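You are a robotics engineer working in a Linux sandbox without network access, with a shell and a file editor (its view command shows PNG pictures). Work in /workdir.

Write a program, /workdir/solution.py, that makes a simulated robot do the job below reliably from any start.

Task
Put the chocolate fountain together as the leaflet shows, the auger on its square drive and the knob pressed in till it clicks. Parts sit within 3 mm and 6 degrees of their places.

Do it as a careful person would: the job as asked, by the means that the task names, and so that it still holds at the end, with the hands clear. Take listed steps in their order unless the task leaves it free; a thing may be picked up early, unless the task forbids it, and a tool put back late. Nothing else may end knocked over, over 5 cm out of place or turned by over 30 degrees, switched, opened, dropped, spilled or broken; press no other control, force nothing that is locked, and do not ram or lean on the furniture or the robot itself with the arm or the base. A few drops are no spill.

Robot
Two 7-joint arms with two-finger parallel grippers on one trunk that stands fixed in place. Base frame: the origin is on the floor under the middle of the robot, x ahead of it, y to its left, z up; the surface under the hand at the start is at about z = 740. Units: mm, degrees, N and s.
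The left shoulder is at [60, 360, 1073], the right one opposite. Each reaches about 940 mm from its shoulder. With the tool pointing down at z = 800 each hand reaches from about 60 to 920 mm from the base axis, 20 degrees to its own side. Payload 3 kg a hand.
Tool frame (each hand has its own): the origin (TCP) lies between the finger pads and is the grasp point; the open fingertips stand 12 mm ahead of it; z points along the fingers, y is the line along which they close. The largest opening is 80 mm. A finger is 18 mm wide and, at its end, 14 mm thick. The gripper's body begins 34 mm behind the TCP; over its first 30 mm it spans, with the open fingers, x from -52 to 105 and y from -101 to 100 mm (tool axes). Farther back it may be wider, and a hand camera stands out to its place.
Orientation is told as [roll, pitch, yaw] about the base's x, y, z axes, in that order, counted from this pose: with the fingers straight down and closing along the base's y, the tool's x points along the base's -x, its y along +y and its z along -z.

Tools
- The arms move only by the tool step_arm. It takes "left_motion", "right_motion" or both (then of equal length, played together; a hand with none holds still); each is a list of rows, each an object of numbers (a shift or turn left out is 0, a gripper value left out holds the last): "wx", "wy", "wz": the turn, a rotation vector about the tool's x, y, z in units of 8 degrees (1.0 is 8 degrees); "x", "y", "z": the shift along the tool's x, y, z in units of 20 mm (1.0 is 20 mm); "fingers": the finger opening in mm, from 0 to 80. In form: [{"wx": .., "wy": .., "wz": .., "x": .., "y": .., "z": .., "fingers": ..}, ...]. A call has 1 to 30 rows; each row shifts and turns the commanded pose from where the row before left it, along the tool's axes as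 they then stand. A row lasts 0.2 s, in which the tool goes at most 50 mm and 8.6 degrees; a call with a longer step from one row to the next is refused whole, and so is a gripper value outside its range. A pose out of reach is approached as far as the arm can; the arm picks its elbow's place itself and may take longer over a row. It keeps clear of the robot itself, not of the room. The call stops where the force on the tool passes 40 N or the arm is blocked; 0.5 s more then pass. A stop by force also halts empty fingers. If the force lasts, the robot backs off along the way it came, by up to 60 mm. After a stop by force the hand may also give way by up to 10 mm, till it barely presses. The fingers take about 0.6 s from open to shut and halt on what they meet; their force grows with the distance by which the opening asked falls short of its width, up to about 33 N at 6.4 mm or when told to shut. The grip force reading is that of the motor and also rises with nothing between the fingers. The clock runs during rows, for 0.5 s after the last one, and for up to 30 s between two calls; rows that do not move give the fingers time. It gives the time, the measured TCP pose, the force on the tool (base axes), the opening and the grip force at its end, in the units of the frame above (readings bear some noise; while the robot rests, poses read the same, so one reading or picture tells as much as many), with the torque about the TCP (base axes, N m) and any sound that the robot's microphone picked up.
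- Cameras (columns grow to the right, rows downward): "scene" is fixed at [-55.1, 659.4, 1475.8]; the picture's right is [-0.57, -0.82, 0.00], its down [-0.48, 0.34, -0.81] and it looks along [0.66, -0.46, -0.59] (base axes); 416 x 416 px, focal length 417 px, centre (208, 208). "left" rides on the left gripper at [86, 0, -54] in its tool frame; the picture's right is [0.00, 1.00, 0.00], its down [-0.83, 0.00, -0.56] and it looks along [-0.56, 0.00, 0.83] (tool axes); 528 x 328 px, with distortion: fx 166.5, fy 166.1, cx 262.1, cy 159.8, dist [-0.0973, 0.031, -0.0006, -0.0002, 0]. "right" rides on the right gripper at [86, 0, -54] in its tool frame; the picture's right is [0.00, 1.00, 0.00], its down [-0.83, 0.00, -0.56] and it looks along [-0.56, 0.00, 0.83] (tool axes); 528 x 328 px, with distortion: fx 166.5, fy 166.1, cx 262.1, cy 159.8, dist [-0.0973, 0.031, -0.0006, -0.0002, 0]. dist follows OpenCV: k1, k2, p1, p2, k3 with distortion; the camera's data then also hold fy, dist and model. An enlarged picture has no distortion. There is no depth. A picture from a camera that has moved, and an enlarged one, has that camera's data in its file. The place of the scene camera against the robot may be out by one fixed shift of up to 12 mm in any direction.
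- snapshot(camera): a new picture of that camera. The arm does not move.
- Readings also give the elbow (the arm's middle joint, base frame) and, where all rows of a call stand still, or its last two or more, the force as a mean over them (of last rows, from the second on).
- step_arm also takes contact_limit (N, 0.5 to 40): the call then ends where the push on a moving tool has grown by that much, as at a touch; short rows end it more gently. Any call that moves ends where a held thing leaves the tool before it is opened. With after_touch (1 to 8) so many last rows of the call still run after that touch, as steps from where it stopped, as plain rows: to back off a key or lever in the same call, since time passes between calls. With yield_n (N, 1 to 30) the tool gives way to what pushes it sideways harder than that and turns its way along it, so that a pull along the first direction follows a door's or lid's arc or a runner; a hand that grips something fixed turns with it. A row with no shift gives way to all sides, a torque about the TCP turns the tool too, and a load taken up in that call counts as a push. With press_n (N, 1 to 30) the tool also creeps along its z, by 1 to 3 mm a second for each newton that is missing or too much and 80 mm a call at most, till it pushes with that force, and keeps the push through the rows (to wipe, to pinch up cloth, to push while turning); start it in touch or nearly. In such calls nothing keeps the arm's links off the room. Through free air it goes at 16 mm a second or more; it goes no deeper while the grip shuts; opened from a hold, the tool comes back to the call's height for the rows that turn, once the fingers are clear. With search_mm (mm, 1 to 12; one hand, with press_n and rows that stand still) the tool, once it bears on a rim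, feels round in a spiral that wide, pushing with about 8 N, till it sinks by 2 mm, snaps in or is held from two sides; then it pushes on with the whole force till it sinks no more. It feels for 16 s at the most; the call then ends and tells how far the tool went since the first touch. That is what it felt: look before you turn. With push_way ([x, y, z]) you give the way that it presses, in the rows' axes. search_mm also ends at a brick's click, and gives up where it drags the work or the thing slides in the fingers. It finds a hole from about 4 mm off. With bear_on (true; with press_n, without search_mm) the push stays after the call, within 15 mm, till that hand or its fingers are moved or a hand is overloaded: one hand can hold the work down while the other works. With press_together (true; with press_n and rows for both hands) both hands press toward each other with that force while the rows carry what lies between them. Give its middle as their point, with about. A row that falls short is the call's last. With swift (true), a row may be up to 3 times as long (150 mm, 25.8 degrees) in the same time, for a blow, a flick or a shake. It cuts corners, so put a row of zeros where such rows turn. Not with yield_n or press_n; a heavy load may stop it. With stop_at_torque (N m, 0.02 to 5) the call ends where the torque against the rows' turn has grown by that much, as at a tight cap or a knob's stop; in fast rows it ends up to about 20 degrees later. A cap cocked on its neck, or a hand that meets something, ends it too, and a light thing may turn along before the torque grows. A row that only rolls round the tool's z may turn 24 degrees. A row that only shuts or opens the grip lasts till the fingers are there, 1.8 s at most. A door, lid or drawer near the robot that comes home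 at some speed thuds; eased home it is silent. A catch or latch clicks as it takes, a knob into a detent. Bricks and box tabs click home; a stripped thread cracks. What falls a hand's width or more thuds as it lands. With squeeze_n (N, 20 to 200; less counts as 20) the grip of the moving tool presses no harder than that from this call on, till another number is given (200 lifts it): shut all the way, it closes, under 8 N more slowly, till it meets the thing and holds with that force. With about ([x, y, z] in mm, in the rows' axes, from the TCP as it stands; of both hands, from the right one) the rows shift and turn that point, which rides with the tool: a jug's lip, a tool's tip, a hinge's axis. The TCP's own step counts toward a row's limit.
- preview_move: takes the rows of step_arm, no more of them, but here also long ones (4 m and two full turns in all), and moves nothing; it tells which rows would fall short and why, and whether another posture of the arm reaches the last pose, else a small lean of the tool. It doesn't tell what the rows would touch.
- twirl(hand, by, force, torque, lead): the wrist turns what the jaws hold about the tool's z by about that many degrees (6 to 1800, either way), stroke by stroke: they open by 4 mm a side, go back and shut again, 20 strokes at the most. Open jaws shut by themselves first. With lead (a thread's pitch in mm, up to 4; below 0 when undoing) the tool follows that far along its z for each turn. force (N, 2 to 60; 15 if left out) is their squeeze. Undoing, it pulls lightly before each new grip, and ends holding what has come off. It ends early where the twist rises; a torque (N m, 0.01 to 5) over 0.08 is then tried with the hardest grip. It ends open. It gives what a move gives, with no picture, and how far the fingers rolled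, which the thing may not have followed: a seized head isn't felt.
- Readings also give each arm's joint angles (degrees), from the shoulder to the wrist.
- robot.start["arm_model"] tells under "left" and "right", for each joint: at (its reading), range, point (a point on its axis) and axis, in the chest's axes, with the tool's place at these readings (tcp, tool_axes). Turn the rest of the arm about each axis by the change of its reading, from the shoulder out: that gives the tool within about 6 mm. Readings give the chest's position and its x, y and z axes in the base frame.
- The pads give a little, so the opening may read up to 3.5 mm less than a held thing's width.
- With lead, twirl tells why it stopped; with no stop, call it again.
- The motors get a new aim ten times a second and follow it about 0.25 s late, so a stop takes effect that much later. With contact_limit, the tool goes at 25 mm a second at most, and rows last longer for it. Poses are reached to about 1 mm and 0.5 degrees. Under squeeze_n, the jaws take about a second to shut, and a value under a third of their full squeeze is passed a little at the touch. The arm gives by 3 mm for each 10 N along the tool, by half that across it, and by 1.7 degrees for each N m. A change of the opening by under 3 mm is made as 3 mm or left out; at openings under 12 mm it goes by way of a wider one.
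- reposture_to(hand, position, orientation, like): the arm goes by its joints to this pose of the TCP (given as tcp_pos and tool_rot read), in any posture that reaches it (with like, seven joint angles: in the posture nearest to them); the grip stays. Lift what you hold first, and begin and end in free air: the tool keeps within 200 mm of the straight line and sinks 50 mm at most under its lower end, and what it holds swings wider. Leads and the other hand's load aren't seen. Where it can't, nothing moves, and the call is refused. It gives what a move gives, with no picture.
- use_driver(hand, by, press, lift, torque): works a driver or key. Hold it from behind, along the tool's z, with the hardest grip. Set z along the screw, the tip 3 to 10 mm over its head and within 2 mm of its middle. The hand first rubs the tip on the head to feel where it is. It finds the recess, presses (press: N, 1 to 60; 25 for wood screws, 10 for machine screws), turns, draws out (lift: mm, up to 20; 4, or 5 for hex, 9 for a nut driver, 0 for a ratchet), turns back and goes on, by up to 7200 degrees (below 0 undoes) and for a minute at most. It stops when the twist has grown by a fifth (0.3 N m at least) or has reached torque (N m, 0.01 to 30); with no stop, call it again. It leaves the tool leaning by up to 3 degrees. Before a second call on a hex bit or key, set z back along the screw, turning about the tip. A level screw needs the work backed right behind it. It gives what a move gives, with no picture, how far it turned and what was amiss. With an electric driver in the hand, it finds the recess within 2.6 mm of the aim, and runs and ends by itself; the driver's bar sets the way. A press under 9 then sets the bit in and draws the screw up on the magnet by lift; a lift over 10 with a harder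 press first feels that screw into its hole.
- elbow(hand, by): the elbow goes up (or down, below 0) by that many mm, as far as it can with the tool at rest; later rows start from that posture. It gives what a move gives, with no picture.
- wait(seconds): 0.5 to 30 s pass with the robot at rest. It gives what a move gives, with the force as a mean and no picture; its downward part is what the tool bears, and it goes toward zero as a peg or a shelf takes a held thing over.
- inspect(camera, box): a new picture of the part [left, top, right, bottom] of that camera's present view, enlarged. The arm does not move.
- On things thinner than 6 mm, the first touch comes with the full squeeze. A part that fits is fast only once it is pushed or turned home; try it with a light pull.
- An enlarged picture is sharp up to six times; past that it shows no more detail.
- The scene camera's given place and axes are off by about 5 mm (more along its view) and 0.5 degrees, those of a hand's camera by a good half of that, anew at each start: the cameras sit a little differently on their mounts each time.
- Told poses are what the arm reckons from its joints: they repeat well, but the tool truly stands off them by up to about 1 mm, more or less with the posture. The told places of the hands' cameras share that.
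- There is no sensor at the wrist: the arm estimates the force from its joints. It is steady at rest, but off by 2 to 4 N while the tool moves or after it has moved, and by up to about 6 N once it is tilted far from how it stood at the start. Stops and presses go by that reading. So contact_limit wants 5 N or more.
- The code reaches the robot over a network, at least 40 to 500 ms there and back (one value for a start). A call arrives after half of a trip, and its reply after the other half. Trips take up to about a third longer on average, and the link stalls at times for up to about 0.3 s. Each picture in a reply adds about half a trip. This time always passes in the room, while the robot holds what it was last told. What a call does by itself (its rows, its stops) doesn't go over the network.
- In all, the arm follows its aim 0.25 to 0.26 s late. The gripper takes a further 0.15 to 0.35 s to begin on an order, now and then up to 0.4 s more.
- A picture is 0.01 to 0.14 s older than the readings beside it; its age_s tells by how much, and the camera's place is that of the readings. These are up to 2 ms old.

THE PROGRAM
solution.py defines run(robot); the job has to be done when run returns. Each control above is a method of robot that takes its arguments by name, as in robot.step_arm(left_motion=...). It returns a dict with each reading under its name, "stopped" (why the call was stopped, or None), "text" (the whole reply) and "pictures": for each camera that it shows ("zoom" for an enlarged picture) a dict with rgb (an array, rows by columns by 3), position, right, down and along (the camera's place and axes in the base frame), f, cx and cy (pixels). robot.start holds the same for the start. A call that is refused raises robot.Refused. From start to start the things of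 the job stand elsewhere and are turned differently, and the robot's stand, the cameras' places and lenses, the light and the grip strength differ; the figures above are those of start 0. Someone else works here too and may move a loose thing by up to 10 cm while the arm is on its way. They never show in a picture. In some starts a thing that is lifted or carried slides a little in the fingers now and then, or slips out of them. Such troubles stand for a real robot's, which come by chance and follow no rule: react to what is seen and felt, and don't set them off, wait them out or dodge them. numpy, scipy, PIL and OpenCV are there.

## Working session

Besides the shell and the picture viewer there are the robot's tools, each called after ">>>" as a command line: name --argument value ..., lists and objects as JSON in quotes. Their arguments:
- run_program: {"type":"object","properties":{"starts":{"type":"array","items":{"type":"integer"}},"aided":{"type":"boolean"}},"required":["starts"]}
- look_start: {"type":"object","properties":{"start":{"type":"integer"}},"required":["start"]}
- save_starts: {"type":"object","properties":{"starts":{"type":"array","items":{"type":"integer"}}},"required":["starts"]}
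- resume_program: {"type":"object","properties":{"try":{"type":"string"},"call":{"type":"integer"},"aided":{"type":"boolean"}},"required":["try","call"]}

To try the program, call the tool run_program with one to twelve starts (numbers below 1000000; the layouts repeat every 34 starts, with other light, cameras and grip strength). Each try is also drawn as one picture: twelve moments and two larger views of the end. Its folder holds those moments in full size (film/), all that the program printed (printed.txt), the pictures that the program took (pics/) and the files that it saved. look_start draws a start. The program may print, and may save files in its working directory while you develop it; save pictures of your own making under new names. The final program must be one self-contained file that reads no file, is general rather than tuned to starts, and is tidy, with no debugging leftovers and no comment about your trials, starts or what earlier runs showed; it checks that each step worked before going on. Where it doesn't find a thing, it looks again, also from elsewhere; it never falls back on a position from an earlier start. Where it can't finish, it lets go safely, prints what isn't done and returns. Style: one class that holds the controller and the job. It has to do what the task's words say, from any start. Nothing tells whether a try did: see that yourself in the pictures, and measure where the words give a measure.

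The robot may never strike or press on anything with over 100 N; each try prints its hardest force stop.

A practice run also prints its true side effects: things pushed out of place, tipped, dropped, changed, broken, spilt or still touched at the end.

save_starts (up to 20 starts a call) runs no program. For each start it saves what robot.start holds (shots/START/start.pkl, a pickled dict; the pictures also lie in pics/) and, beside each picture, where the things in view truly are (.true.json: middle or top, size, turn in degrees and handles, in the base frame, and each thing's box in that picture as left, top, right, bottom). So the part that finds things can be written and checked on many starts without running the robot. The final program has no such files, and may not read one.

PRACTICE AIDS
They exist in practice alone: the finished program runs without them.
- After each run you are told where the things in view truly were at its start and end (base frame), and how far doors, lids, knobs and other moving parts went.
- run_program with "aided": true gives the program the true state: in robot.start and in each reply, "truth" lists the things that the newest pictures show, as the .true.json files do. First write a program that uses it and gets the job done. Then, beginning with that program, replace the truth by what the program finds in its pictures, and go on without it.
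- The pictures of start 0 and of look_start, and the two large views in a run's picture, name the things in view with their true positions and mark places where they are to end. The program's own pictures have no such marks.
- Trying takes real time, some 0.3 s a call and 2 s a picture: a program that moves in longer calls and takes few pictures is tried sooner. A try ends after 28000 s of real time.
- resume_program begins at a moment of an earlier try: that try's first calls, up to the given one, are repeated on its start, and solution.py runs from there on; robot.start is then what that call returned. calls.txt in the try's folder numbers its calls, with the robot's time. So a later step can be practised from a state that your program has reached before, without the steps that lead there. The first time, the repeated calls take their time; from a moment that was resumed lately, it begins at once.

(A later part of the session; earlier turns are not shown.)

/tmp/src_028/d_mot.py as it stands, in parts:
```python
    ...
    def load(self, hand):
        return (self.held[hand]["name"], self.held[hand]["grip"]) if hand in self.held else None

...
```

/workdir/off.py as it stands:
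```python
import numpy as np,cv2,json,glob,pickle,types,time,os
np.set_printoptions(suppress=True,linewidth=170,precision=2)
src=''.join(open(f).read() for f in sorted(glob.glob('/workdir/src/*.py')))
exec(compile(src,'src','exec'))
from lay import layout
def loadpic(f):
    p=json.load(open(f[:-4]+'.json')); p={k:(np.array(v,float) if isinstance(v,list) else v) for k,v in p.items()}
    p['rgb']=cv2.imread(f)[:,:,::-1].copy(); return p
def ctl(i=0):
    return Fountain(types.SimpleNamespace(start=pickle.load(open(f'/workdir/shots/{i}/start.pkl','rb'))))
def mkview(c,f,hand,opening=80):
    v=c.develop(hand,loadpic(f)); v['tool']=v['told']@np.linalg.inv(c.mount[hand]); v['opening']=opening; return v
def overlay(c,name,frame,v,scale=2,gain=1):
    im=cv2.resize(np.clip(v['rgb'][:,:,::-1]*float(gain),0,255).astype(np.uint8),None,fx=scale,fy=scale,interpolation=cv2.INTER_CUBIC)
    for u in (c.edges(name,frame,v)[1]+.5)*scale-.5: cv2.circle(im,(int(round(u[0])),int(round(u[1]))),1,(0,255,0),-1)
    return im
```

```bash
cd /workdir; cat src/g_job.py src/h_top.py; cat dbg.py m_all.py; cat sm.sh lg.sh
```

```text
    # ---- taking a part ----

    def approach(self, name, planner):
        """Bring a hand over the part and measure it from there; gives the plan, or None if there is none."""
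        for _ in range(4):
            plan = planner(name)
            if plan is None:
                return None
            self.park(OTHER[plan["hand"]])
            self.travel(plan["hand"], moved(plan["pose"], LOOK * UP))
            if self.follow(plan, self.pile(name)[0], 10):
                return plan
        raise RuntimeError(f"can't get a steady view of the {name}")

    def follow(self, plan, thing, reach):
        """Measure the part or its stand, and carry the plan along with it; gives whether it changed but little."""
        name, hand, before = plan["name"], plan["hand"], self.place[plan["name"]]
        if not self.locate(hand, thing, reach):
            self.lost.update(self.pile(name))
            raise RuntimeError(f"the {thing} isn't where it was")
        turn = wrap(yaw_of(self.place[name]) - yaw_of(before), 360 if lies(before) else 90)
        old, new = middle_of(name, before), middle_of(name, self.place[name])
        plan["pose"] = self.pose_for(hand, frame_at(new, turn) @ frame_at(-old) @ tool_frame(plan["pose"]))
        return np.linalg.norm(new - old) < 5 and abs(turn) < 12

    def pick(self, plan):
        name, hand = plan["name"], plan["hand"]
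        self.fingers(hand, plan["opening"])
        self.settle(hand, moved(plan["pose"], 30 * UP), 1.0)
        if not self.follow(plan, name, 4):
            raise RuntimeError(f"the {name} has moved")
        pose = plan["pose"]
        touched = self.glide(hand, pose, 4.0, contact_limit=8)
        if self.pose(hand)[2] > pose[2] + 3:
            self.rise(hand, 30)
            raise RuntimeError(f"the fingers met something on their way to the {name}")
        if not touched:
            self.settle(hand, np.r_[pose[:2], self.pose(hand)[2], pose[3:]], 1.0)
        self.fingers(hand, 0)
        if not min(STEPS[name]["width"], plan["width"]) - 5 < self.opening(hand) < plan["width"] + 3:
            self.fingers(hand, plan["opening"])
            self.rise(hand, 30)
            raise RuntimeError(f"the fingers missed the {name}")
        rest = self.place.pop(name)
        grip = np.linalg.inv(self.tool(hand)) @ rest
        grip = shifted(grip, [0, -middle_of(name, grip)[1], 0])
        self.held[hand] = dict(name=name, grip=grip, rest=rest, width=self.opening(hand), failures=0)
        self.move(hand, moved(self.pose(hand), 40 * UP), 8.0)
        if lies(rest) and "length" in LYING[name]:
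            self.retreat(hand)

    def regard(self, hand):
        """Measure how the part lies in the fingers, in which it may have swung or sunk."""
        name, grip = self.load(hand)
        tool = self.tool(hand)
        for widest in (12, 60):
            frames = [shifted(tool @ swung(grip, swing), -sunk * UP)
                      for swing in range(-widest, widest + 1, 3) for sunk in (12, 0, 24)]
            frame = self.measure(hand, name, frames, 6, [2, 0.3, 2, 0.7, 4, 0.01], axes=tool[:3, :3].T[::2],
                                 pivot=tool, stiffness=0.15 / widest)
            if frame is not None:
                self.held[hand]["grip"] = np.linalg.inv(tool) @ frame
                return
        raise RuntimeError(f"can't make out the {name} in the fingers")

    def set_down(self, hand):
        """Put the load on a free spot of the table, or the auger back on its stand."""
        self.park(OTHER[hand])
        pose = self.free_spot(hand)
        self.travel(hand, moved(pose, 50 * UP))
        self.settle(hand, moved(pose, 26 * UP), 0.6 if self.held[hand]["name"] == "auger" else 2.0)
        self.let_down(hand)

    def let_down(self, hand):
        """Lower the load till it bears on something, and let it go."""
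        self.glide(hand, moved(self.pose(hand), (TABLE - 8 - self.lowest(hand)) * UP), 3.0, contact_limit=6)
        self.let_go(hand)

    def shift(self, name):
        """Take a part to a better place on the table."""
        plan = self.approach(name, self.plan_shift)
        if plan is None:
            raise RuntimeError(f"no room to take the {name}")
        self.pick(plan)
        self.set_down(plan["hand"])

    def fetch(self, name):
        """Take a part by a grip that serves to put it on, by way of a better place if need be."""
        if name == "basin":
            apart = np.linalg.norm((self.place["column"] - self.place["base"])[:2, 3])
            if apart < radius_of("basin") + radius_of("column") + 8:
                self.shift("column")
        plan = self.approach(name, self.plan)
        if plan is None:
            self.shift(name)
            plan = self.approach(name, self.plan)
        if plan is None:
            raise RuntimeError(f"no grip brings the {name} onto the fountain")
        self.pick(plan)

    # ---- putting it on ----

    def peek(self, hand, name, hover):
        """Measure where the fountain stands by one of its parts, from where the load doesn't hide it."""
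        frame = self.place["base" if name == "drive" else name]
        shifts = [(0, 0, up) for up in (0, 25)] + [
            (reach * np.cos(turn), reach * np.sin(turn), up) for reach in (35, 70, 110, 160) for up in (0, 25)
            for turn in np.radians(hover[5] + np.arange(0, 360, 45))]
        poses = np.array([moved(hover, shift) for shift in shifts])
        gaps = self.room(hand, poses, self.opening(hand), self.load(hand))
        seen = np.array([len(self.edges(name, frame, self.lens_at(hand, pose))[0]) if gap > 12 else 0
                         for pose, gap in zip(poses, gaps)])
        way = np.linalg.norm(shifts, axis=1) + 0.7 * np.linalg.norm((poses - self.pose(hand))[:, :2], axis=1)
        merit = seen / max(seen.max(), 1) - way / 330 - 0.2 * self.misgiving(poses)
        self.travel(hand, poses[int(np.argmax(merit - 9 * (seen < 30)))])
        if not self.locate(hand, "basin" if name == "drive" else name, 7):
            self.lost.add("basin" if "basin" in self.stack else "base")
            raise RuntimeError("the fountain isn't where it was")
        if name == "drive" and not self.find_drive(hand):
            raise RuntimeError("can't make out the drive")

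    def seated_pose(self, hand, near):
        """The pose that holds the load upright on its seat, turned as little as can be from the pose near."""
        name, grip = self.load(hand)
        yaw = heading((tool_frame(near) @ grip)[:3, 0])
        if name == "auger":
            yaw += wrap(self.turned["base"] - yaw, 90)
        return self.pose_for(hand, self.seat(name, yaw) @ np.linalg.inv(grip))

    def height(self, hand):
        """How far the load's foot is over its seat."""
        name, grip = self.load(hand)
        return (self.tool(hand) @ grip - self.seat(name, 0))[2, 3]

    def put(self, hand):
        held = self.held[hand]
        name, step = held["name"], STEPS[held["name"]]
        rise = step["entry"] - step["seat"]
        self.park(OTHER[hand])
        self.regard(hand)
        put = self.best_put(hand, name, held["grip"], held["width"])
        if put is None:
            raise RuntimeError(f"the {name} can't be put on as it is held")
        self.peek(hand, step["onto"], moved(put["pose"], (rise + HOVER) * UP))
        self.travel(hand, moved(self.seated_pose(hand, put["pose"]), (rise + HOVER) * UP))
        self.regard(hand)
        grip = held["grip"]
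        for twist, swing in itertools.product(step.get("twists", [0]), step.get("swings", [0])):
            held["grip"] = spun(swung(grip, swing), twist)
            self.settle(hand, moved(self.seated_pose(hand, put["pose"]), (rise + 6) * UP), 0.5, held["grip"][:3, 3])
            self.clicked = False
            if self.lower(hand, put["slide"]):
                break
            self.rise(hand, rise + 6 - self.height(hand))
        else:
            held["grip"] = grip
            self.rise(hand, HOVER)
            raise RuntimeError(f"the {name} doesn't go down to its seat")
        self.let_go(hand)

    def lower(self, hand, slide):
        """Lower the load till it bears on its seat, or is slide mm over it; gives whether it got there.

        Where it catches, the hand feels for the way in, but not with the knob, which would swing aside.
        """
        for feel in [False] if self.held[hand]["name"] == "knob" else [False, True]:
            if feel:
                way = [float(v) for v in -self.tool(hand)[2, :3]]
                self.command(hand, [{}, {}], press_n=8, search_mm=4, push_way=way)
            if self.height(hand) > slide + 3:
                goal = moved(self.pose(hand), ((slide or -7) - self.height(hand)) * UP)
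                if not (self.glide(hand, goal, 3.0, contact_limit=7) or slide):
                    return False
            if self.height(hand) < slide + 3:
                return True
        return False

    def check(self, hand, name, loose=1):
        """Make sure, from several sides if need be, that the part sits home, and give its frame.

        loose widens the bounds. A part that isn't seen there counts as lost.
        """
        top = carry(self.place[name], height_of(name) * UP)
        for turn in (None, -50, 50, -110):
            if turn:
                self.travel(hand, self.vantage(hand, top, 70, self.azimuth(hand, top) + turn * SIDE[hand]))
                self.locate(hand, "basin", 7)
            frame = self.measure(hand, name, [self.place[name]], 4, [2, 2, 2, 2, 2, 0.01])
            if frame is None or name == "knob" and self.proof[name]["quality"] < SURE:
                continue
            if np.linalg.norm((frame - self.place[name])[:3, 3]) < 3.5 * loose and lean(frame) < 4 * loose:
                return frame
        self.stack.remove(name)
        self.fallen.add(name)
        self.lost.add(name)
        raise RuntimeError(f"the {name} isn't seen to sit home")

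    def press_knob(self, hand):
        """Press on the knob with shut fingers, harder step by step, till it clicks."""
        top = carry(self.place["knob"], height_of("knob") * UP)
        self.travel(hand, self.vantage(hand, top, 55, self.pose(hand)[5]))
        top = carry(self.check(hand, "knob", loose=2), height_of("knob") * UP)
        self.fingers(hand, 0)
        pose = self.pose(hand)
        touch = frame_at(top, pose[5], pose[4]) @ DOWN @ frame_at([8 * np.sign(pose[4].round(-1)), 0, -12])
        touch = self.pose_for(hand, touch)
        self.settle(hand, moved(touch, 8 * UP), 0.7)
        most = self.reading[hand + "_ft_force"][2] + 33
        self.glide(hand, moved(touch, -4 * UP), 1.5, contact_limit=5)
        while not self.clicked and self.reading[hand + "_ft_force"][2] < most and self.pose(hand)[2] > touch[2] - 6:
            if self.glide(hand, moved(self.pose(hand), -1.5 * UP)):
                break
        self.rise(hand, 50)
        self.fingers(hand, OPEN)
        if not self.clicked:
            raise RuntimeError("the knob didn't click")

    # ---- the job ----

    def active(self):
        """The hand that holds something, or else the one that is at work."""
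        return max(SIDE, key=lambda hand: (hand in self.held, np.abs(self.pose(hand) - PARK[hand]).max()))

    def prepare(self):
        """Find everything, and calibrate both cameras on the base."""
        self.find_again()
        self.survey(SOUGHT, [name for name in SOUGHT if name != "tub"])
        self.place["auger"] = self.on_stand(0)
        for hand in sorted(set(SIDE) - self.calibrated, reverse=True):
            self.calibrate(hand)

    def fit(self, name):
        """One step of the leaflet, taken up from wherever an earlier attempt left it."""
        if self.contorted(self.active()):
            self.park(self.active())
        self.find_again()
        for hand, held in list(self.held.items()):
            held["failures"] += 1
            if held["failures"] > 2 or held["name"] != name:
                self.set_down(hand)
        if name not in self.stack:
            if not self.held:
                self.fetch(name)
            self.put(self.active())
        if name == "knob" and not self.clicked:
            self.press_knob(self.active())
        self.check(self.active(), name)

    def withdraw(self, hand):
        """Set down what the hand still holds, right below it if need be, and take the hand out of the way."""
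        if hand in self.held:
            self.attempt(self.set_down, hand, times=1)
        if hand in self.held:
            self.let_down(hand)
        self.park(hand)

    def attempt(self, step, *arguments, times):
        """Run a step till it works; gives whether it did."""
        for _ in range(times):
            try:
                step(*arguments)
                return True
            except (RuntimeError, self.robot.Refused) as trouble:
                print(f"Trouble: {trouble}")
                self.troubles = np.vstack([self.troubles, self.pose(self.active())])
        return False

    def build(self):
        left = list(STEPS)
        if self.attempt(self.prepare, times=4):
            while left and self.attempt(self.fit, left[0], times=10):
                left.pop(0)
        for hand in (self.active(), OTHER[self.active()]):
            self.attempt(self.withdraw, hand, times=3)
        print("Not done: " + ", ".join(left) + " not in place." if left else "The fountain is put together.")


import pickle as _pk, time as _tm, json as _js, traceback as _tb
np.set_printoptions(suppress=True, linewidth=200, precision=1)
_TAKEN = set(); _LOG = []; _TRUTH = {}; _LINES = []
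_NM = {'fountain base':'base','fountain basin':'basin','fountain column':'column','large fountain tier':'large tier','middle fountain tier':'middle tier','small fountain tier':'small tier','fountain crown':'crown','crown knob':'knob','chocolate drops tub':'tub'}
def _say(*a):
    _LINES.append(' '.join(str(x) for x in a))
    with open('log.txt', 'a') as f: f.write(_LINES[-1] + '\n')
_SLIP = {}
def _fake(s, kw):
    c = _SLIP.get('ctl'); h = 'left' if 'left_motion' in kw else 'right'
    if not c or h not in c.held or 'contact_limit' in kw: return False
    n, g = c.load(h); T = c.tool(h); rows = kw[h + '_motion']
    if n not in _SLIP or 'again' in _SLIP and lean(c.held[h]['rest']) > 20: return False
    for i, r in enumerate(rows):
        D = frame_at([20 * r.get(a, 0) for a in 'xyz']); D[:3, :3] = Rotation.from_rotvec([8 * r.get('w' + a, 0) for a in 'xyz'], degrees=True).as_matrix(); T = T @ D
        m = middle_of(n, T @ g); d = np.linalg.norm((m - c.place['base'][:3, 3])[:2]); up = m[2] - middle_of(n, c.held[h]['rest'])[2]
        kind, v = _SLIP[n]
        if (d < v if kind == 'near' else up > v):
            r['fingers'] = min(80.0, c.held[h]['width'] + 14); kw[h + '_motion'] = rows[:i + 3]; del _SLIP[n]
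            if _SLIP.get('again'): _SLIP[n] = _SLIP['again'].pop()
            _say(f'EMU {n} {kind} d{d:.0f} up{up:.0f}'); print(f'EMU {n} d{d:.0f} up{up:.0f}'); return True
    return False
def _elb(h, rep):
    c = _SLIP['c']; p = np.r_[rep[h+'_tcp_pos'], rep[h+'_tool_rot']]
    return np.round(rep[h+'_elbow'] - c.posture(h, p)[0][0, 0]).astype(int)
class _Spy:
    def __init__(s, r): s.r = r; s.start = r.start; s.Refused = r.Refused; s.n = 0; s.see(r.start); s.clock = 0
    def see(s, rep):
        for t in rep.get('truth') or []:
            n = _NM.get(t['name'], t['name']); o = _TRUTH.get(n); _TRUTH[n] = t
            if o and n not in _TAKEN and np.linalg.norm(np.subtract(o['centre'], t['centre'])) > 3:
                _say('MOVED', n, o['centre'], '->', t['centre'], 'last seen at call', o.get('n'), 'now', s.n); print('MOVED', n, 'call', s.n)
            t['n'] = s.n
    def __getattr__(s, k):
        def call(**kw):
            s.n += 1; fake = k == 'step_arm' and _fake(s, kw)
            rep = getattr(s.r, k)(**kw)
            if fake: rep['stopped'] = 'emulated: the held thing left the tool'
            s.see(rep); s.clock = rep.get('clock', s.clock)
            if k in ('elbow', 'reposture_to'):
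                h = kw['hand']; _say(f"   #{s.n} t{s.clock:.0f} {h[0]} n0", np.array(rep[h+'_tcp_pos']), np.array(rep[h+'_tool_rot']), k.upper(), 'J', np.round(rep[h+'_joint angles']).astype(int), 'dE', _elb(h, rep), rep['stopped'] or '', *[l for l in rep['text'].split('\n') if 'leant' in l])
            if k == 'step_arm':
                h = 'left' if 'left_motion' in kw else 'right'
                o = {a: b for a, b in kw.items() if 'motion' not in a}
                with open('replies.txt','a') as f: f.write(f'#{s.n} ' + str([x for x in rep if 'left' not in x and 'right' not in x]) + ' '.join(l for l in rep['text'].split('\n') if not l.startswith(('left_','right_','chest'))) [:600] + '\n')
                snd = [l for l in rep['text'].split('\n') if any(w in l.lower() for w in ('sound', 'click', 'thud', 'hear', 'felt', 'search', 'sank', 'leant', 'out of reach'))]
                _say(f"   #{s.n} t{s.clock:.0f} {h[0]} n{len(kw[h+'_motion'])}", np.array(rep[h+'_tcp_pos']), np.array(rep[h+'_tool_rot']), 'F', np.array(rep[h+'_ft_force']), 'w', rep[h+'_grip_width'], 'J', np.round(rep[h+'_joint angles']).astype(int), 'dE', _elb(h, rep), o or '', ('STOP ' + rep['stopped'][:18] + rep['stopped'][30:75]) if rep['stopped'] else '', *snd)
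            return rep
        return call
def _wrap(name):
    f = getattr(Fountain, name)
    def g(self, *a, **k):
        _say('>>', name, *[x for x in a if isinstance(x, str)])
        try: return f(self, *a, **k)
        except RuntimeError as e:
            if not getattr(e, 'said', 0): _say('!!', name, e); e.said = 1
            raise
    setattr(Fountain, name, g)
for _n in ('survey', 'calibrate', 'pick', 'put', 'set_down', 'press_knob', 'recover', 'check', 'park', 'fit'):
    if hasattr(Fountain, _n): _wrap(_n)
_seek = Fountain.seek
def _seek2(self, name, v, frames, reach, freedom, **k):
    t = _tm.process_time()
    F, q = _seek(self, name, v, frames, reach, freedom, **k)
    tr = _TRUTH.get(name); ex = ''
    m = middle_of(name, F) if name in SHAPES else F[:3, 3]
    if tr: ex = f"truth d{m - np.array(tr['centre'])} yaw {tr.get('yaw')} tilt {tr.get('tilt')}"
    _say(f"  #{self.robot.n} seek {name} {v['hand'][0]} q{q:.2f}", F[:3, 3], f"lean {lean(F):.1f} yaw {heading(-F[:3,2]) if lean(F)>45 else heading(F[:3,0]):.1f} d", F[:3, 3] - frames[len(frames)//2][:3, 3], ex, f"{_tm.process_time()-t:.1f}s")
    _LOG.append(dict(n=self.robot.n, name=name, view={a: b for a, b in v.items() if a not in ('rgb', 'tone', 'slope')}, frames=frames, reach=reach, freedom=freedom, k=k, F=F, q=q, place=dict(self.place), held={a: dict(b) for a, b in self.held.items()}, truth=tr))
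    return F, q
Fountain.seek = _seek2
_lower = Fountain.lower
def _lower2(self, hand, slide):
    ok = _lower(self, hand, slide); _say('LOW', self.held[hand]['name'], 'slide %.0f height %.1f' % (slide, self.height(hand)), ok); return ok
Fountain.lower = _lower2
_pick = Fountain.pick
def _pick2(self, p):
    _say('PLAN', p['name'], p['hand'], p['pose'], 'merit %.0f gap %.0f' % (p['merit'], self.room(p['hand'], p['pose'], p['opening'], skip=[p['name']], floor=20)[0]), p['width'])
    _TAKEN.add(p['name']); return _pick(self, p)
Fountain.pick = _pick2
def _dump(c):
    _pk.dump(dict(log=_LOG, state={k: v for k, v in c.__dict__.items() if k in ('trim', 'place', 'stack', 'calibrated', 'turned', 'held', 'lost')}, truth=_TRUTH), open('log.pkl', 'wb'))
def run(robot):
    c = _SLIP['c'] = Fountain(_Spy(robot))
    try: _main(c)
    except Exception:
        _say(_tb.format_exc()); print(_tb.format_exc()[-130:])
    finally: _dump(c)
    print('clock', round(c.robot.clock), 'calls', c.robot.n, 'cpu', round(_tm.process_time()), 'stack', len(c.stack), 'click', c.clicked)
def _main(c):
    c.build()
#!/bin/bash
# sm.sh NNN : short summary of each try of a run
for d in /workdir/runs/$1_start*; do echo "== $(basename $d) $(tail -1 $d/printed.txt)"; grep -E '^(!!|MOVED|PLAN)|search_mm|heard|Error' $d/log.txt | sed -E 's/^PLAN ([a-z]{3})[a-z ]*(left|right) \[ *([-0-9.]+) +([-0-9.]+) +[-0-9.]+ +([-0-9.]+) +([-0-9.]+) +([-0-9.]+) *\] merit ([-0-9]+) gap ([-0-9]+).*/\1:\2 p\6 g\9;/; s/left/L/; s/right/R/' | cut -c1-150 | awk '/;$/{printf "%s ",$0; next}{print ""; print $0}' | grep -v '^$'; done
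#!/bin/bash
# lg.sh run [from-pattern] : log from pattern on
awk -v p="${2:-PLAN}" '$0~p{f=1} f' /workdir/runs/$1/log.txt | grep -vE '^(  File|    [a-z~ ^]|Traceback|>> park)' | cut -c1-200
```

```bash
cd /workdir; ./sm.sh 028 | cut -c1-260 | head -90
```

```text
== 028_start102 clock 599 calls 287 cpu 77 stack 9 click True
bas:L p10. g38; aug:L p0. g53; col:R p-12. g55; lar:L p0. g39; mid:R p0. g41; sma:R p15. g42; cro:R p-24. g12; kno:L p0. g22; kno:L p45. g16; 
   #281 t587 l n2 [ 610.5   75.4 1008.4] [  0.4  -0.1 -89.6] F [-2.   0.2 18.9] w 0.0 J [ 33  16  -6 108   2  56 -64] dE [-3 -7 -1]   heard: snap
== 028_start103 clock 475 calls 297 cpu 73 stack 9 click True
bas:R p10. g38; aug:L p-12. g54; col:R p-12. g42; lar:L p-12. g23; mid:R p-33. g16; sma:R p0. g41; cro:R p-12. g35; kno:L p0. g21; kno:L p45. g16; 
   #292 t466 l n2 [ 649.1 -126.2 1009.9] [  0.3 -15.4 -91.3] F [-1.3 -0.3 11.9] w 0.0 J [ 30  38   9  76   8  58 -58] dE [10 14 -1]   heard: snap
== 028_start104 clock 510 calls 293 cpu 73 stack 9 click True
bas:L p10. g38; aug:L p0. g42; col:R p-24. g24; lar:R p15. g24; mid:R p-12. g42; sma:R p15. g42; cro:L p15. g35; kno:L p0. g15; kno:L p45. g16; 
   #288 t502 l n2 [ 534.4    4.9 1008.5] [  0.2   0.  -89.8] F [-2.4  3.  17.4] w 0.0 J [ 26  11  12 114  -3  55 -51] dE [6 9 0]   heard: snap
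== 028_start105 clock 803 calls 511 cpu 234 stack 9 click True
bas:R p0. g37; aug:L p-12. g44; col:R p-12. g42; lar:L p-12. g42; mid:R p0. g41; sma:R p15. g42; cro:L p0. g29; 
!! put the crown slipped out of the fingers
cro:L p-0. g7; cro:L p45. g31; 
   #428 t641 l n8 [612.5 231.1 951.5] [ -0.2  13.8 -40.1] F [ 0.2  0.9 -0.1] w 0.0 J [ 15  18   0 111  -6  64 -22] dE [0 0 0]  STOP stopped in row 5 (
!! put the crown slipped out of the fingers
cro:L p15. g35; kno:L p15. g23; kno:R p45. g16; 
   #505 t793 r n2 [ 674.   -69.5 1007.7] [-0.2 -0.3 74.4] F [-3.4 -0.3 14.8] w 0.0 J [ 34  26 -10  92   5  62 -52] dE [-7 15 -2]   heard: snap
== 028_start106 clock 548 calls 285 cpu 72 stack 9 click True
bas:L p10. g38; aug:L p0. g54; col:R p-12. g58; lar:R p0. g41; mid:R p-24. g26; sma:R p0. g41; cro:R p-12. g29; kno:L p0. g20; kno:L p45. g16; 
   #280 t538 l n2 [ 548.2   21.5 1008.5] [  0.5   0.2 -89.9] F [-4.5  1.3 15.5] w 0.0 J [ 26  12  10 114  -3  55 -53] dE [ 6  8 -1]   heard: snap
== 028_start107 clock 573 calls 351 cpu 88 stack 9 click True
MOVED base [557.0, -4.0, 778.0] -> [613.0, -25.0, 778.0] last seen at call 30 now 31
MOVED base [614.0, -26.0, 779.0] -> [623.0, -29.0, 778.0] last seen at call 32 now 33
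!! calibrate the R camera's views of the base disagree
col:L p0. g43; bas:R p0. g37; aug:L p0. g42; col:R p0. g46; lar:R p15. g27; mid:R p0. g41; sma:R p0. g41; cro:R p42. g24; kno:L p0. g21; kno:L p45. g14; 
   #345 t564 l n2 [ 624.5  -30.4 1008.4] [  0.4  -0.1 -88.8] F [-2.6  3.6 18.1] w 0.0 J [ 48  28 -16  90   8  63 -59] dE [-16 -24  -3]   heard: snap
== 028_start84 clock 451 calls 279 cpu 66 stack 9 click True
bas:L p10. g38; aug:L p0. g42; col:L p0. g42; lar:L p0. g38; mid:R p-33. g19; sma:L p0. g41; cro:R p-33. g1; kno:L p30. g21; kno:L p45. g15; 
   #274 t443 l n2 [ 561.4  140.4 1008.5] [  0.3   0.  -74.7] F [-5.   2.6 21.8] w 0.0 J [ 18   4   5 124  -1  52 -50] dE [2 2 0]   heard: snap
== 028_start85 clock 531 calls 280 cpu 71 stack 9 click True
bas:L p10. g38; aug:L p0. g48; col:L p-33. g32; lar:L p0. g41; mid:R p-24. g33; sma:R p0. g41; cro:R p-24. g22; kno:L p-12. g23; kno:R p45. g16; 
   #275 t521 r n2 [ 610.9  111.9 1007.8] [-0.1 -0.5 90.9] F [-0.7 -1.1 12.8] w 0.0 J [ 29  36  16  77 -10  68 -45] dE [ 18 -21  -3]   heard: snap
== 028_start86 clock 632 calls 350 cpu 113 stack 9 click True
bas:L p10. g38; aug:L p0. g46; col:R p0. g43; lar:L p0. g41; mid:R p0. g41; sma:R p15. g42; cro:L p0. g12; 
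!! put the crown slipped out of the fingers
cro:L p0. g12; kno:L p0. g5; kno:L p45. g16; 
   #270 t475 l n21 [ 642.2  157.1 1062.6] [ 0.2 19.4 43.4] F [ 0.3 -0.3 -0.1] w 0.0 J [ 9 19  7 94 14 78 54] dE [1 8 0]  STOP stopped in row 12  the h
!! put the knob slipped out of the fingers
kno:L p0. g6; 
MOVED leaflet [945.0, 282.0, 873.0] -> [964.0, 277.0, 873.0] last seen at call 284 now 285
!! pick the knob slipped out of the fingers
kno:L p0. g13; kno:L p45. g16; 
   #345 t624 l n2 [ 627.3   -0.9 1007.9] [ -0.2  -0.1 -90.2] F [-0.8  1.9 14.1] w 0.0 J [ 21  26  13  93  -6  62 -54] dE [13 18 -1]   heard: snap
== 028_start87 clock 446 calls 279 cpu 54 stack 9 click True
bas:R p0. g37; aug:L p0. g43; col:R p0. g47; lar:L p0. g37; mid:R p-33. g16; sma:R p15. g42; cro:L p15. g27; 
MOVED knob [651.0, 364.0, 751.0] -> [683.0, 417.0, 751.0] last seen at call 233 now 234
MOVED knob [683.0, 417.0, 751.0] -> [690.0, 429.0, 751.0] last seen at call 234 now 235
!! fit the knob isn't where it was
MOVED knob [690.0, 429.0, 751.0] -> [698.0, 441.0, 751.0] last seen at call 235 now 236
kno:L p45. g16; 
   #273 t436 l n2 [ 571.    31.9 1009.1] [  0.3  -0.2 -89.2] F [-3.5  2.5 22.2] w 0.0 J [ 41  14  -9 110   2  56 -58] dE [-5 -8 -1]   heard: snap
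== 028_start88 clock 564 calls 327 cpu 78 stack 9 click True
MOVED base [603.0, -47.0, 778.0] -> [625.0, 9.0, 778.0] last seen at call 43 now 44
MOVED base [625.0, 9.0, 778.0] -> [629.0, 17.0, 779.0] last seen at call 44 now 45
MOVED base [629.0, 17.0, 779.0] -> [631.0, 22.0, 778.0] last seen at call 45 now 46
!! calibrate the R camera's views of the base disagree
bas:R p0. g35; aug:L p-12. g48; col:R p-12. g42; lar:R p0. g37; mid:R p-24. g30; sma:R p0. g38; cro:R p-12. g30; kno:L p0. g11; kno:L p45. g16; 
   #322 t554 l n2 [ 630.    21.7 1008.9] [  0.4   0.  -90.7] F [-1.4  1.5 21. ] w 0.0 J [ 22  23  10  96  -5  60 -57] dE [ 8 13 -1]   heard: snap
== 028_start90 clock 490 calls 288 cpu 73 stack 9 click True
bas:L p10. g38; aug:L p-12. g44; col:R p0. g43; lar:L p0. g41; mid:R p-33. g17; sma:R p15. g42; cro:L p0. g27; kno:L p0. g18; kno:L p45. g16; 
   #283 t481 l n2 [ 636.1  -39.  1008.7] [  0.3   0.  -89.4] F [-2.1  2.5 18.1] w 0.0 J [ 32  30   4  85  -2  64 -53] dE [4 6 0]   heard: snap
```

```bash
cd /workdir; ./lg.sh 028_start86 'knob slipped' | head -60; ls runs/028_start86; cat runs/028_start86/printed.txt
```

```text
!! put the knob slipped out of the fingers
>> fit knob
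   #274 t482 l n2 [ 641.6  157.  1108. ] [ 0.2 19.4 43.5] F [-0.5  0.4 -0.2] w 79.9 J [ 8 17  7 89 14 84 56] dE [2 7 0]  
  #276 seek knob l q0.00 [562.4 -36.4 751. ] lean 90.0 yaw -24.0 d [41.9 -4.5  0. ] truth d[-289.4 -325.5    0. ] yaw 134.0 tilt 90 0.4s
  #277 seek knob l q0.52 [848.   72.7 751. ] lean 90.0 yaw -89.8 d [ 35.5 -33.3   0. ] truth d[  13.9 -204.8    0. ] yaw 134.0 tilt 90 0.8s
  #278 seek knob l q0.72 [847.1 309.7 751. ] lean 90.0 yaw 43.2 d [38.6 19.6 -0. ] truth d[-1.1 -0.7 -0. ] yaw 134.0 tilt 90 0.8s
>> survey
   #279 t494 l n10 [824.4 293.8 823.1] [-7.7  0.1 13. ] F [ 0.4 -0.1 -0.5] w 79.9 J [ 0 57  5 68  4 53 14] dE [ 0 11  0]  
  #280 seek knob l q0.72 [848.3 309.7 751. ] lean 90.0 yaw 44.1 d [29.6 26.7 -0. ] truth d[ 0.3 -0.9 -0. ] yaw 134.0 tilt 90 1.7s
PLAN knob left [825.6 293.5 758.8  -8.    0.   14.1] merit -8 gap 6 32
>> pick
   #281 t497 l n3 [824.5 293.6 823.6] [-8.1 -0.3 13. ] F [ 0.4 -0.6 -0.3] w 50.0 J [ 0 56  6 69  4 52 13] dE [ 1 12  0]  
   #282 t499 l n4 [825.7 293.1 788.3] [-8.1  0.5 14.2] F [ 0.4  0.  -1.1] w 50.0 J [ 0 61  5 66  4 51 14] dE [ 0 11  0]  
  #283 seek knob l q0.94 [848.  309.7 751. ] lean 90.0 yaw 43.4 d [27.6 27.2  0. ] truth d[-0.2 -0.7  0. ] yaw 134.0 tilt 90 0.7s
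   #284 t502 l n9 [825.3 293.7 759.9] [-7.6 -0.2 13.2] F [-0.1  0.1 -0.5] w 50.0 J [ 0 64  5 65  4 49 13] dE [ 1 11  0] {'contact_limit': 8} 
MOVED leaflet [945.0, 282.0, 873.0] -> [964.0, 277.0, 873.0] last seen at call 284 now 285
   #285 t504 l n3 [825.2 293.7 759.9] [-7.6 -0.2 13.2] F [ 0.2  0.2 -0.6] w 20.5 J [ 0 64  5 65  4 49 13] dE [ 1 11 -1]  
   #286 t506 l n6 [825.3 293.8 798.4] [-7.6 -0.3 13.2] F [ 0.1 -0.2 -0.2] w 0.0 J [ 0 59  5 67  4 51 14] dE [ 1 11  0]  STOP stopped in row 5 (the held thing left the tool; the commanded p
   #287 t508 l n3 [825.3 293.8 798.2] [-7.6 -0.3 13.2] F [ 0.3 -0.1 -0.5] w 32.0 J [ 0 59  5 67  4 51 14] dE [ 1 11  0]  
   #288 t509 l n4 [825.  293.5 843.5] [-7.6 -0.3 13.2] F [ 1.   1.  -0.6] w 32.0 J [ 0 55  5 69  4 54 14] dE [ 0 10  0]  
   #289 t511 l n3 [825.  293.4 843.5] [-7.6 -0.3 13.2] F [ 1.   0.9 -0.7] w 79.7 J [ 0 55  5 69  4 54 14] dE [ 0 10  0]  
!! pick the knob slipped out of the fingers
>> fit knob
   #290 t514 l n9 [ 825.1  293.5 1020.3] [-7.6 -0.3 13.2] F [0.2 0.8 0.1] w 79.7 J [ 0 44  5 61  4 72 16] dE [1 8 0]  
  #292 seek knob l q0.67 [841.7 243.8 751. ] lean 90.0 yaw -24.2 d [ 45.2 -11.8  -0. ] truth d[-1.1 -1.2 -0. ] yaw -113.0 tilt 90 1.3s
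  #293 seek knob l q0.47 [836.2 247.1 771. ] lean 90.0 yaw -23.1 d [43.7 -8.5 -0. ] truth d[-6.8  1.7 20. ] yaw -113.0 tilt 90 1.6s
  #294 seek knob l q0.60 [863.8 281.5 801. ] lean 90.0 yaw -88.5 d [ 19.3 -26.1  -0. ] truth d[38.3 48.  50. ] yaw -113.0 tilt 90 1.6s
  #295 seek knob l q0.41 [827.3 250.7 801. ] lean 90.0 yaw -24.9 d [38.8 -6.9 -0. ] truth d[-15.4   5.9  50. ] yaw -113.0 tilt 90 1.8s
  #296 seek knob l q0.34 [832.3 249.6 831. ] lean 90.0 yaw -23.8 d [ 47.8 -10.   -0. ] truth d[-10.6   4.4  80. ] yaw -113.0 tilt 90 1.8s
>> survey
   #297 t533 l n9 [813.9 256.  823.4] [  7.8   0.1 -24.3] F [0.3 1.9 0.2] w 79.7 J [  7  55   3  70 -13  53  -8] dE [1 7 0]  
  #298 seek knob l q0.79 [842.7 243.7 750.9] lean 90.0 yaw -22.2 d [ 36.6 -16.1  -0.1] truth d[-0.3 -2.  -0.1] yaw -113.0 tilt 90 1.6s
PLAN knob left [814.6 254.2 758.1   8.    0.  -22.2] merit 9 gap 13 22
>> pick
   #299 t537 l n3 [813.5 255.6 823.1] [  7.8   0.1 -24.2] F [0.3 1.9 0.4] w 39.8 J [  7  55   3  71 -13  53  -8] dE [1 7 0]  
   #300 t539 l n4 [815.  254.5 788.6] [  8.2   0.  -22.3] F [0.1 2.  1.1] w 39.8 J [  8  60   2  68 -13  51  -5] dE [1 6 0]  
  #301 seek knob l q0.95 [842.9 243.5 751. ] lean 90.0 yaw -22.4 d [ 36.3 -14.9  -0. ] truth d[-0.1 -2.  -0. ] yaw -113.0 tilt 90 0.6s
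   #302 t542 l n9 [814.7 254.3 757.1] [  8.1   0.  -22.3] F [0.9 1.  2.1] w 39.8 J [  8  63   2  66 -13  49  -5] dE [ 1  5 -1] {'contact_limit': 8} 
   #303 t544 l n3 [814.8 254.3 757.2] [  8.1   0.  -22.3] F [0.9 1.1 2.1] w 20.5 J [  8  63   2  66 -13  49  -5] dE [ 1  5 -1]  
   #304 t546 l n6 [814.9 253.9 797.6] [  8.1   0.  -22.3] F [ 0.2  0.6 -0.2] w 20.5 J [  8  58   2  69 -13  52  -5] dE [1 6 0]  
>> set_down left
   #305 t555 l n14 [636.7 350.  806.5] [ 8.   0.3 67.8] F [ 0.9 -0.2 -0.9] w 20.5 J [ 14  32 -13 115   7  41  65] dE [ -1 -34  -2]  
   #306 t556 l n3 [636.9 350.1 783.6] [ 8.3 -0.4 67.7] F [ 0.1  0.5 -0.1] w 20.5 J [ 14  36 -12 114   7  39  66] dE [ -2 -37  -2]  
   #307 t559 l n13 [637.  350.  757.3] [ 8.3 -0.3 67.7] F [ 0.6  0.5 -0.7] w 20.5 J [ 14  39 -12 113   8  37  65] dE [ -2 -39  -3] {'contact_limit': 6} STOP stopped in row 11  the force on the tool ch
   #308 t560 l n3 [637.  349.9 757.3] [ 8.3 -0.4 67.7] F [ 0.7  0.4 -0.4] w 32.6 J [ 14  39 -12 113   8  37  65] dE [ -2 -38  -3]  
   #309 t562 l n4 [637.3 350.2 802.1] [ 8.3 -0.4 67.7] F [0.2 0.3 0.2] w 32.6 J [ 15  33 -13 114   6  41  66] dE [ -2 -36  -3]  
   #310 t564 l n3 [637.3 350.2 802. ] [ 8.3 -0.4 67.7] F [0.3 0.3 0.2] w 79.9 J [ 15  33 -13 114   6  41  66] dE [ -2 -36  -2]  
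   #311 t568 l n18 [634.7 347.3 812. ] [  3.9  21.9 -22.5] F [0.  1.  0.5] w 79.9 J [  3  36   1 104 -13  60 -11] dE [0 2 0]  
   #312 t573 l n18 [633.  342.6 821.7] [  -0.3   45.  -112.8] F [1.  2.3 2.7] w 79.9 J [ 14  30  -4 121 -71  45 -43] dE [-2 -9  0]  
  #313 seek knob l q0.66 [655.6 372.7 751. ] lean 90.0 yaw 67.9 d [22.9 30.5 -0. ] truth d[-1.7 -1.4 -0. ] yaw -22.0 tilt 90 1.3s
   #314 t575 l n2 [641.3 338.4 822.1] [  -0.3   45.  -112.3] F [0.2 2.6 1.6] w 79.9 J [ 14  30  -4 119 -69  46 -44] dE [-1 -8  0]  
  #315 seek knob l q0.67 [656.1 372.7 751. ] lean 90.0 yaw 67.9 d [15.2 36.2 -0. ] truth d[-1.2 -1.4 -0. ] yaw -22.0 tilt 90 1.3s
PLAN knob left [ 642.1  338.2  756.8    0.    45.  -112.1] merit 30 gap 16 22
>> pick
   #316 t579 l n3 [641.3 338.5 822.2] [  -0.3   45.  -112.3] F [0.2 2.5 1.5] w 40.0 J [ 14  30  -4 119 -69  46 -44] dE [-1 -8  0]  
   #317 t580 l n4 [643.  338.3 786.7] [   0.3   44.8 -111.8] F [-0.1  2.4  2. ] w 40.0 J [ 14  36  -4 117 -72  44 -40] dE [ -3 -11   1]  
  #318 seek knob l q0.61 [656.4 372.5 751. ] lean 90.0 yaw 67.3 d [14.9 36.  -0. ] truth d[-1.1 -1.5 -0. ] yaw -22.0 tilt 90 0.6s
   #319 t584 l n9 [641.9 337.9 757. ] [   0.1   45.2 -112.7] F [-0.3  2.4  1.9] w 40.0 J [ 15  40  -5 115 -74  43 -37] dE [ -2 -14   0] {'contact_limit': 8} 
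   #320 t585 l n3 [641.9 337.9 757.1] [   0.1   45.2 -112.7] F [-0.3  2.5  2.2] w 20.5 J [ 15  40  -5 115 -74  43 -37] dE [ -2 -14   0]  
   #321 t587 l n6 [641.8 338.  797. ] [   0.1   45.2 -112.7] F [-1.3  1.6  1. ] w 20.5 J [ 15  34  -4 118 -72  44 -41] dE [ -3 -11   0]  
calls.txt
film
film.png
log.pkl
log.txt
pics
printed.txt
replies.txt
solution.py
Trouble: the crown slipped out of the fingers
Trouble: the knob slipped out of the fingers
MOVED leaflet call 285
Trouble: the knob slipped out of the fingers
The fountain is put together.
clock 632 calls 350 cpu 113 stack 9 click True
```

```bash
cd /workdir; ls runs/028_start86/pics | tail -50 | tr '\n' ' '; sed -n 278,292p runs/028_start86/calls.txt | cut -c1-200; cat ov.py; python3 - <<'E'
import pickle,numpy as np
d=pickle.load(open('/workdir/runs/028_start86/log.pkl','rb'))
print(d['truth']['leaflet']); print(d['state']['place']['leaflet'])
E
```

```text
302_zoom.json 302_zoom.png 305_zoom.json 305_zoom.png 310_zoom.json 310_zoom.png 317_left.json 317_left.png 318_zoom.json 318_zoom.png 319_zoom.json 319_zoom.png 320_zoom.json 320_zoom.png 323_zoom.json 323_zoom.png 326_zoom.json 326_zoom.png 334_left.json 334_left.png 335_zoom.json 335_zoom.png 336_zoom.json 336_zoom.png 337_zoom.json 337_zoom.png 338_zoom.json 338_zoom.png 340_zoom.json 340_zoom.png 342_zoom.json 342_zoom.png 345_zoom.json 345_zoom.png 358_zoom.json 358_zoom.png 360_zoom.json 360_zoom.png 363_zoom.json 363_zoom.png 368_zoom.json 368_zoom.png 371_zoom.json 371_zoom.png 373_zoom.json 373_zoom.png 381_zoom.json 381_zoom.png 396_zoom.json 396_zoom.png 278 483.9 s inspect
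279 493.6 s step_arm
280 493.8 s inspect
281 497.3 s step_arm
282 498.8 s step_arm
283 498.9 s inspect
284 502.3 s step_arm
285 504.5 s step_arm
286 506.1 s step_arm
287 507.8 s step_arm
288 509.2 s step_arm
289 511.3 s step_arm
290 513.8 s step_arm
291 514.0 s snapshot
292 514.4 s inspect
# usage: ov.py rundir cols scale n1 n2 ... (call numbers) | name=xxx
from off import *
import sys
def logviews(d):
    L=pickle.load(open(d+'/log.pkl','rb')); files=sorted(glob.glob(d+'/pics/*.json'))
    J=[(f,json.load(open(f))) for f in files if 'true' not in f]
    for e in L['log']:
        v=e['view']
        e['file']=next((f[:-5]+'.png' for f,j in J if abs(j['f']-v['f'])<1e-6 and np.allclose(j['position'],v['position']) and np.allclose(j['along'],v['along']) and abs(j['cx']-v['cx'])<1e-6),None)
    return L
def restore(c,e):
    v=c.develop(e['view']['hand'],loadpic(e['file'])); v.update({k:x for k,x in e['view'].items() if k!='noise'}); c.place=dict(e['place']); c.held=e['held']; c.lost=set(); c.stack=['base'] if e['name']!='base' else []; return v
if __name__=='__main__':
    d=sys.argv[1]; cols=int(sys.argv[2]); sc=float(sys.argv[3]); sel=sys.argv[4:]
    c=ctl(0); ims=[]
    for e in logviews(d)['log']:
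        if str(e['n']) in sel or e['name'] in sel:
            v=restore(c,e); o=overlay(c,e['name'],e['F'],v,sc,max(1,90/v['rgb'].mean()))[::-1,::-1].copy()
            cv2.putText(o,f"#{e['n']} {e['name']} q{e['q']:.2f}",(3,14),0,.5,(0,255,255)); ims.append(cv2.resize(o,(int(528*sc),int(328*sc))))
    while len(ims)%cols: ims.append(ims[0]*0)
    cv2.imwrite('/tmp/m.png',np.vstack([np.hstack(ims[i:i+cols]) for i in range(0,len(ims),cols)]))
{'name': 'leaflet', 'centre': [964.0, 277.0, 873.0], 'size': [420.0, 193.0, 265.0], 'yaw': -91.0, 'tilt': 0, 'foot_top_z': [740.0, 1005.0], 'n': 323}
[[ 9.99917461e-01  1.28480163e-02  0.00000000e+00  8.41871277e+02]
 [-1.28480163e-02  9.99917461e-01 -0.00000000e+00  2.86076074e+02]
 [-0.00000000e+00  0.00000000e+00  1.00000000e+00  7.40000000e+02]
 [ 0.00000000e+00  0.00000000e+00  0.00000000e+00  1.00000000e+00]]
```

```bash
cd /workdir; awk 'length>120{print FILENAME":"FNR": "length": "$0}' src/*.py; cat src/*.py > /tmp/all.py; python3 -m pyflakes /tmp/all.py 2>&1 | head; python3 -m pycodestyle --max-line-length=120 /tmp/all.py 2>&1 | head -30; python3 - <<'E'
import re,ast
s=open('/tmp/all.py').read()
t=ast.parse(s)
names=[n.name for n in ast.walk(t) if isinstance(n,ast.FunctionDef)]+[x.id for n in t.body if isinstance(n,ast.Assign) for tt in n.targets for x in ast.walk(tt) if isinstance(x,ast.Name)]
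print([n for n in names if len(re.findall(r'\b'+n+r'\b',s))<2])
attrs=set(re.findall(r'self\.(\w+)',s)); print([a for a in attrs if len(re.findall(r'\b'+a+r'\b',s))<3])
E
cat ed.py
```

```text
src/a_head.py:59: 126:                 squares=[(half, height, ANY), (half, 0, ANY)], silhouette=WOOD_IN, marks=[(1.12 * half, height - 4, WOOD_IN)],
src/c_vis.py:119: 125:             solids.update({other: shifted(solids[other], (frame - solids[name])[:3, 3] * [1, 1, 0]) for other in self.stack})
src/c_vis.py:216: 123:             fits += [self.refine(name, view, shifted(best, depth * unit(ray)), freedom, pivot) for depth in (-4, -2, 2, 4)]
src/d_mot.py:175: 123:             self.reading = self.robot.reposture_to(hand=hand, position=position, orientation=orientation, like=PARK_JOINTS)
src/e_look.py:163: 124:                 if not set(missing) & set(needed) and (self.calibrated or number > (1 if self.leaflet_match > 0.75 else 3)):
src/f_plan.py:23: 122:             sides = np.r_[(along - height) * sin - radius * cos, (along - height) * sin + radius * cos][np.r_[near, near]]
src/f_plan.py:35: 125:         for (tool, width, cost), spare in itertools.product(self.grips(name, pitch, final), STEPS[name].get("spares", [18])):
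src/f_plan.py:40: 127:                 gap = min(gap, self.room(hand, above, opening, skip=[name], floor=20).min(), self.room(hand, above[-1])[0] + 1)
python3.13: No module named pyflakes
python3.13: No module named pycodestyle
['__init__', 'build']
['press_knob', 'hand_balls', 'spot_leaflet', 'mount', 'in_sight', 'guesses', 'genuine', 'fetch', 'plan_shift', 'withdraw', 'wide_view', 'raise_elbow', 'lower', 'prepare', 'darkness', 'peek', 'vacant', 'support', 'close_view', 'free_spot', 'sweep']
def sub(p,a,b,n=1):
    p='/workdir/src/'+p+'.py' if '.' not in p else p
    s=open(p).read(); assert s.count(a)>=1,(p,a); open(p,'w').write(s.replace(a,b) if n==0 else s.replace(a,b,n))
def between(p,a,b,new):
    p='/workdir/src/'+p+'.py' if '.' not in p else p
    s=open(p).read(); i=s.index(a); j=s.index(b,i) if b else len(s); open(p,'w').write(s[:i]+new+s[j:])
```

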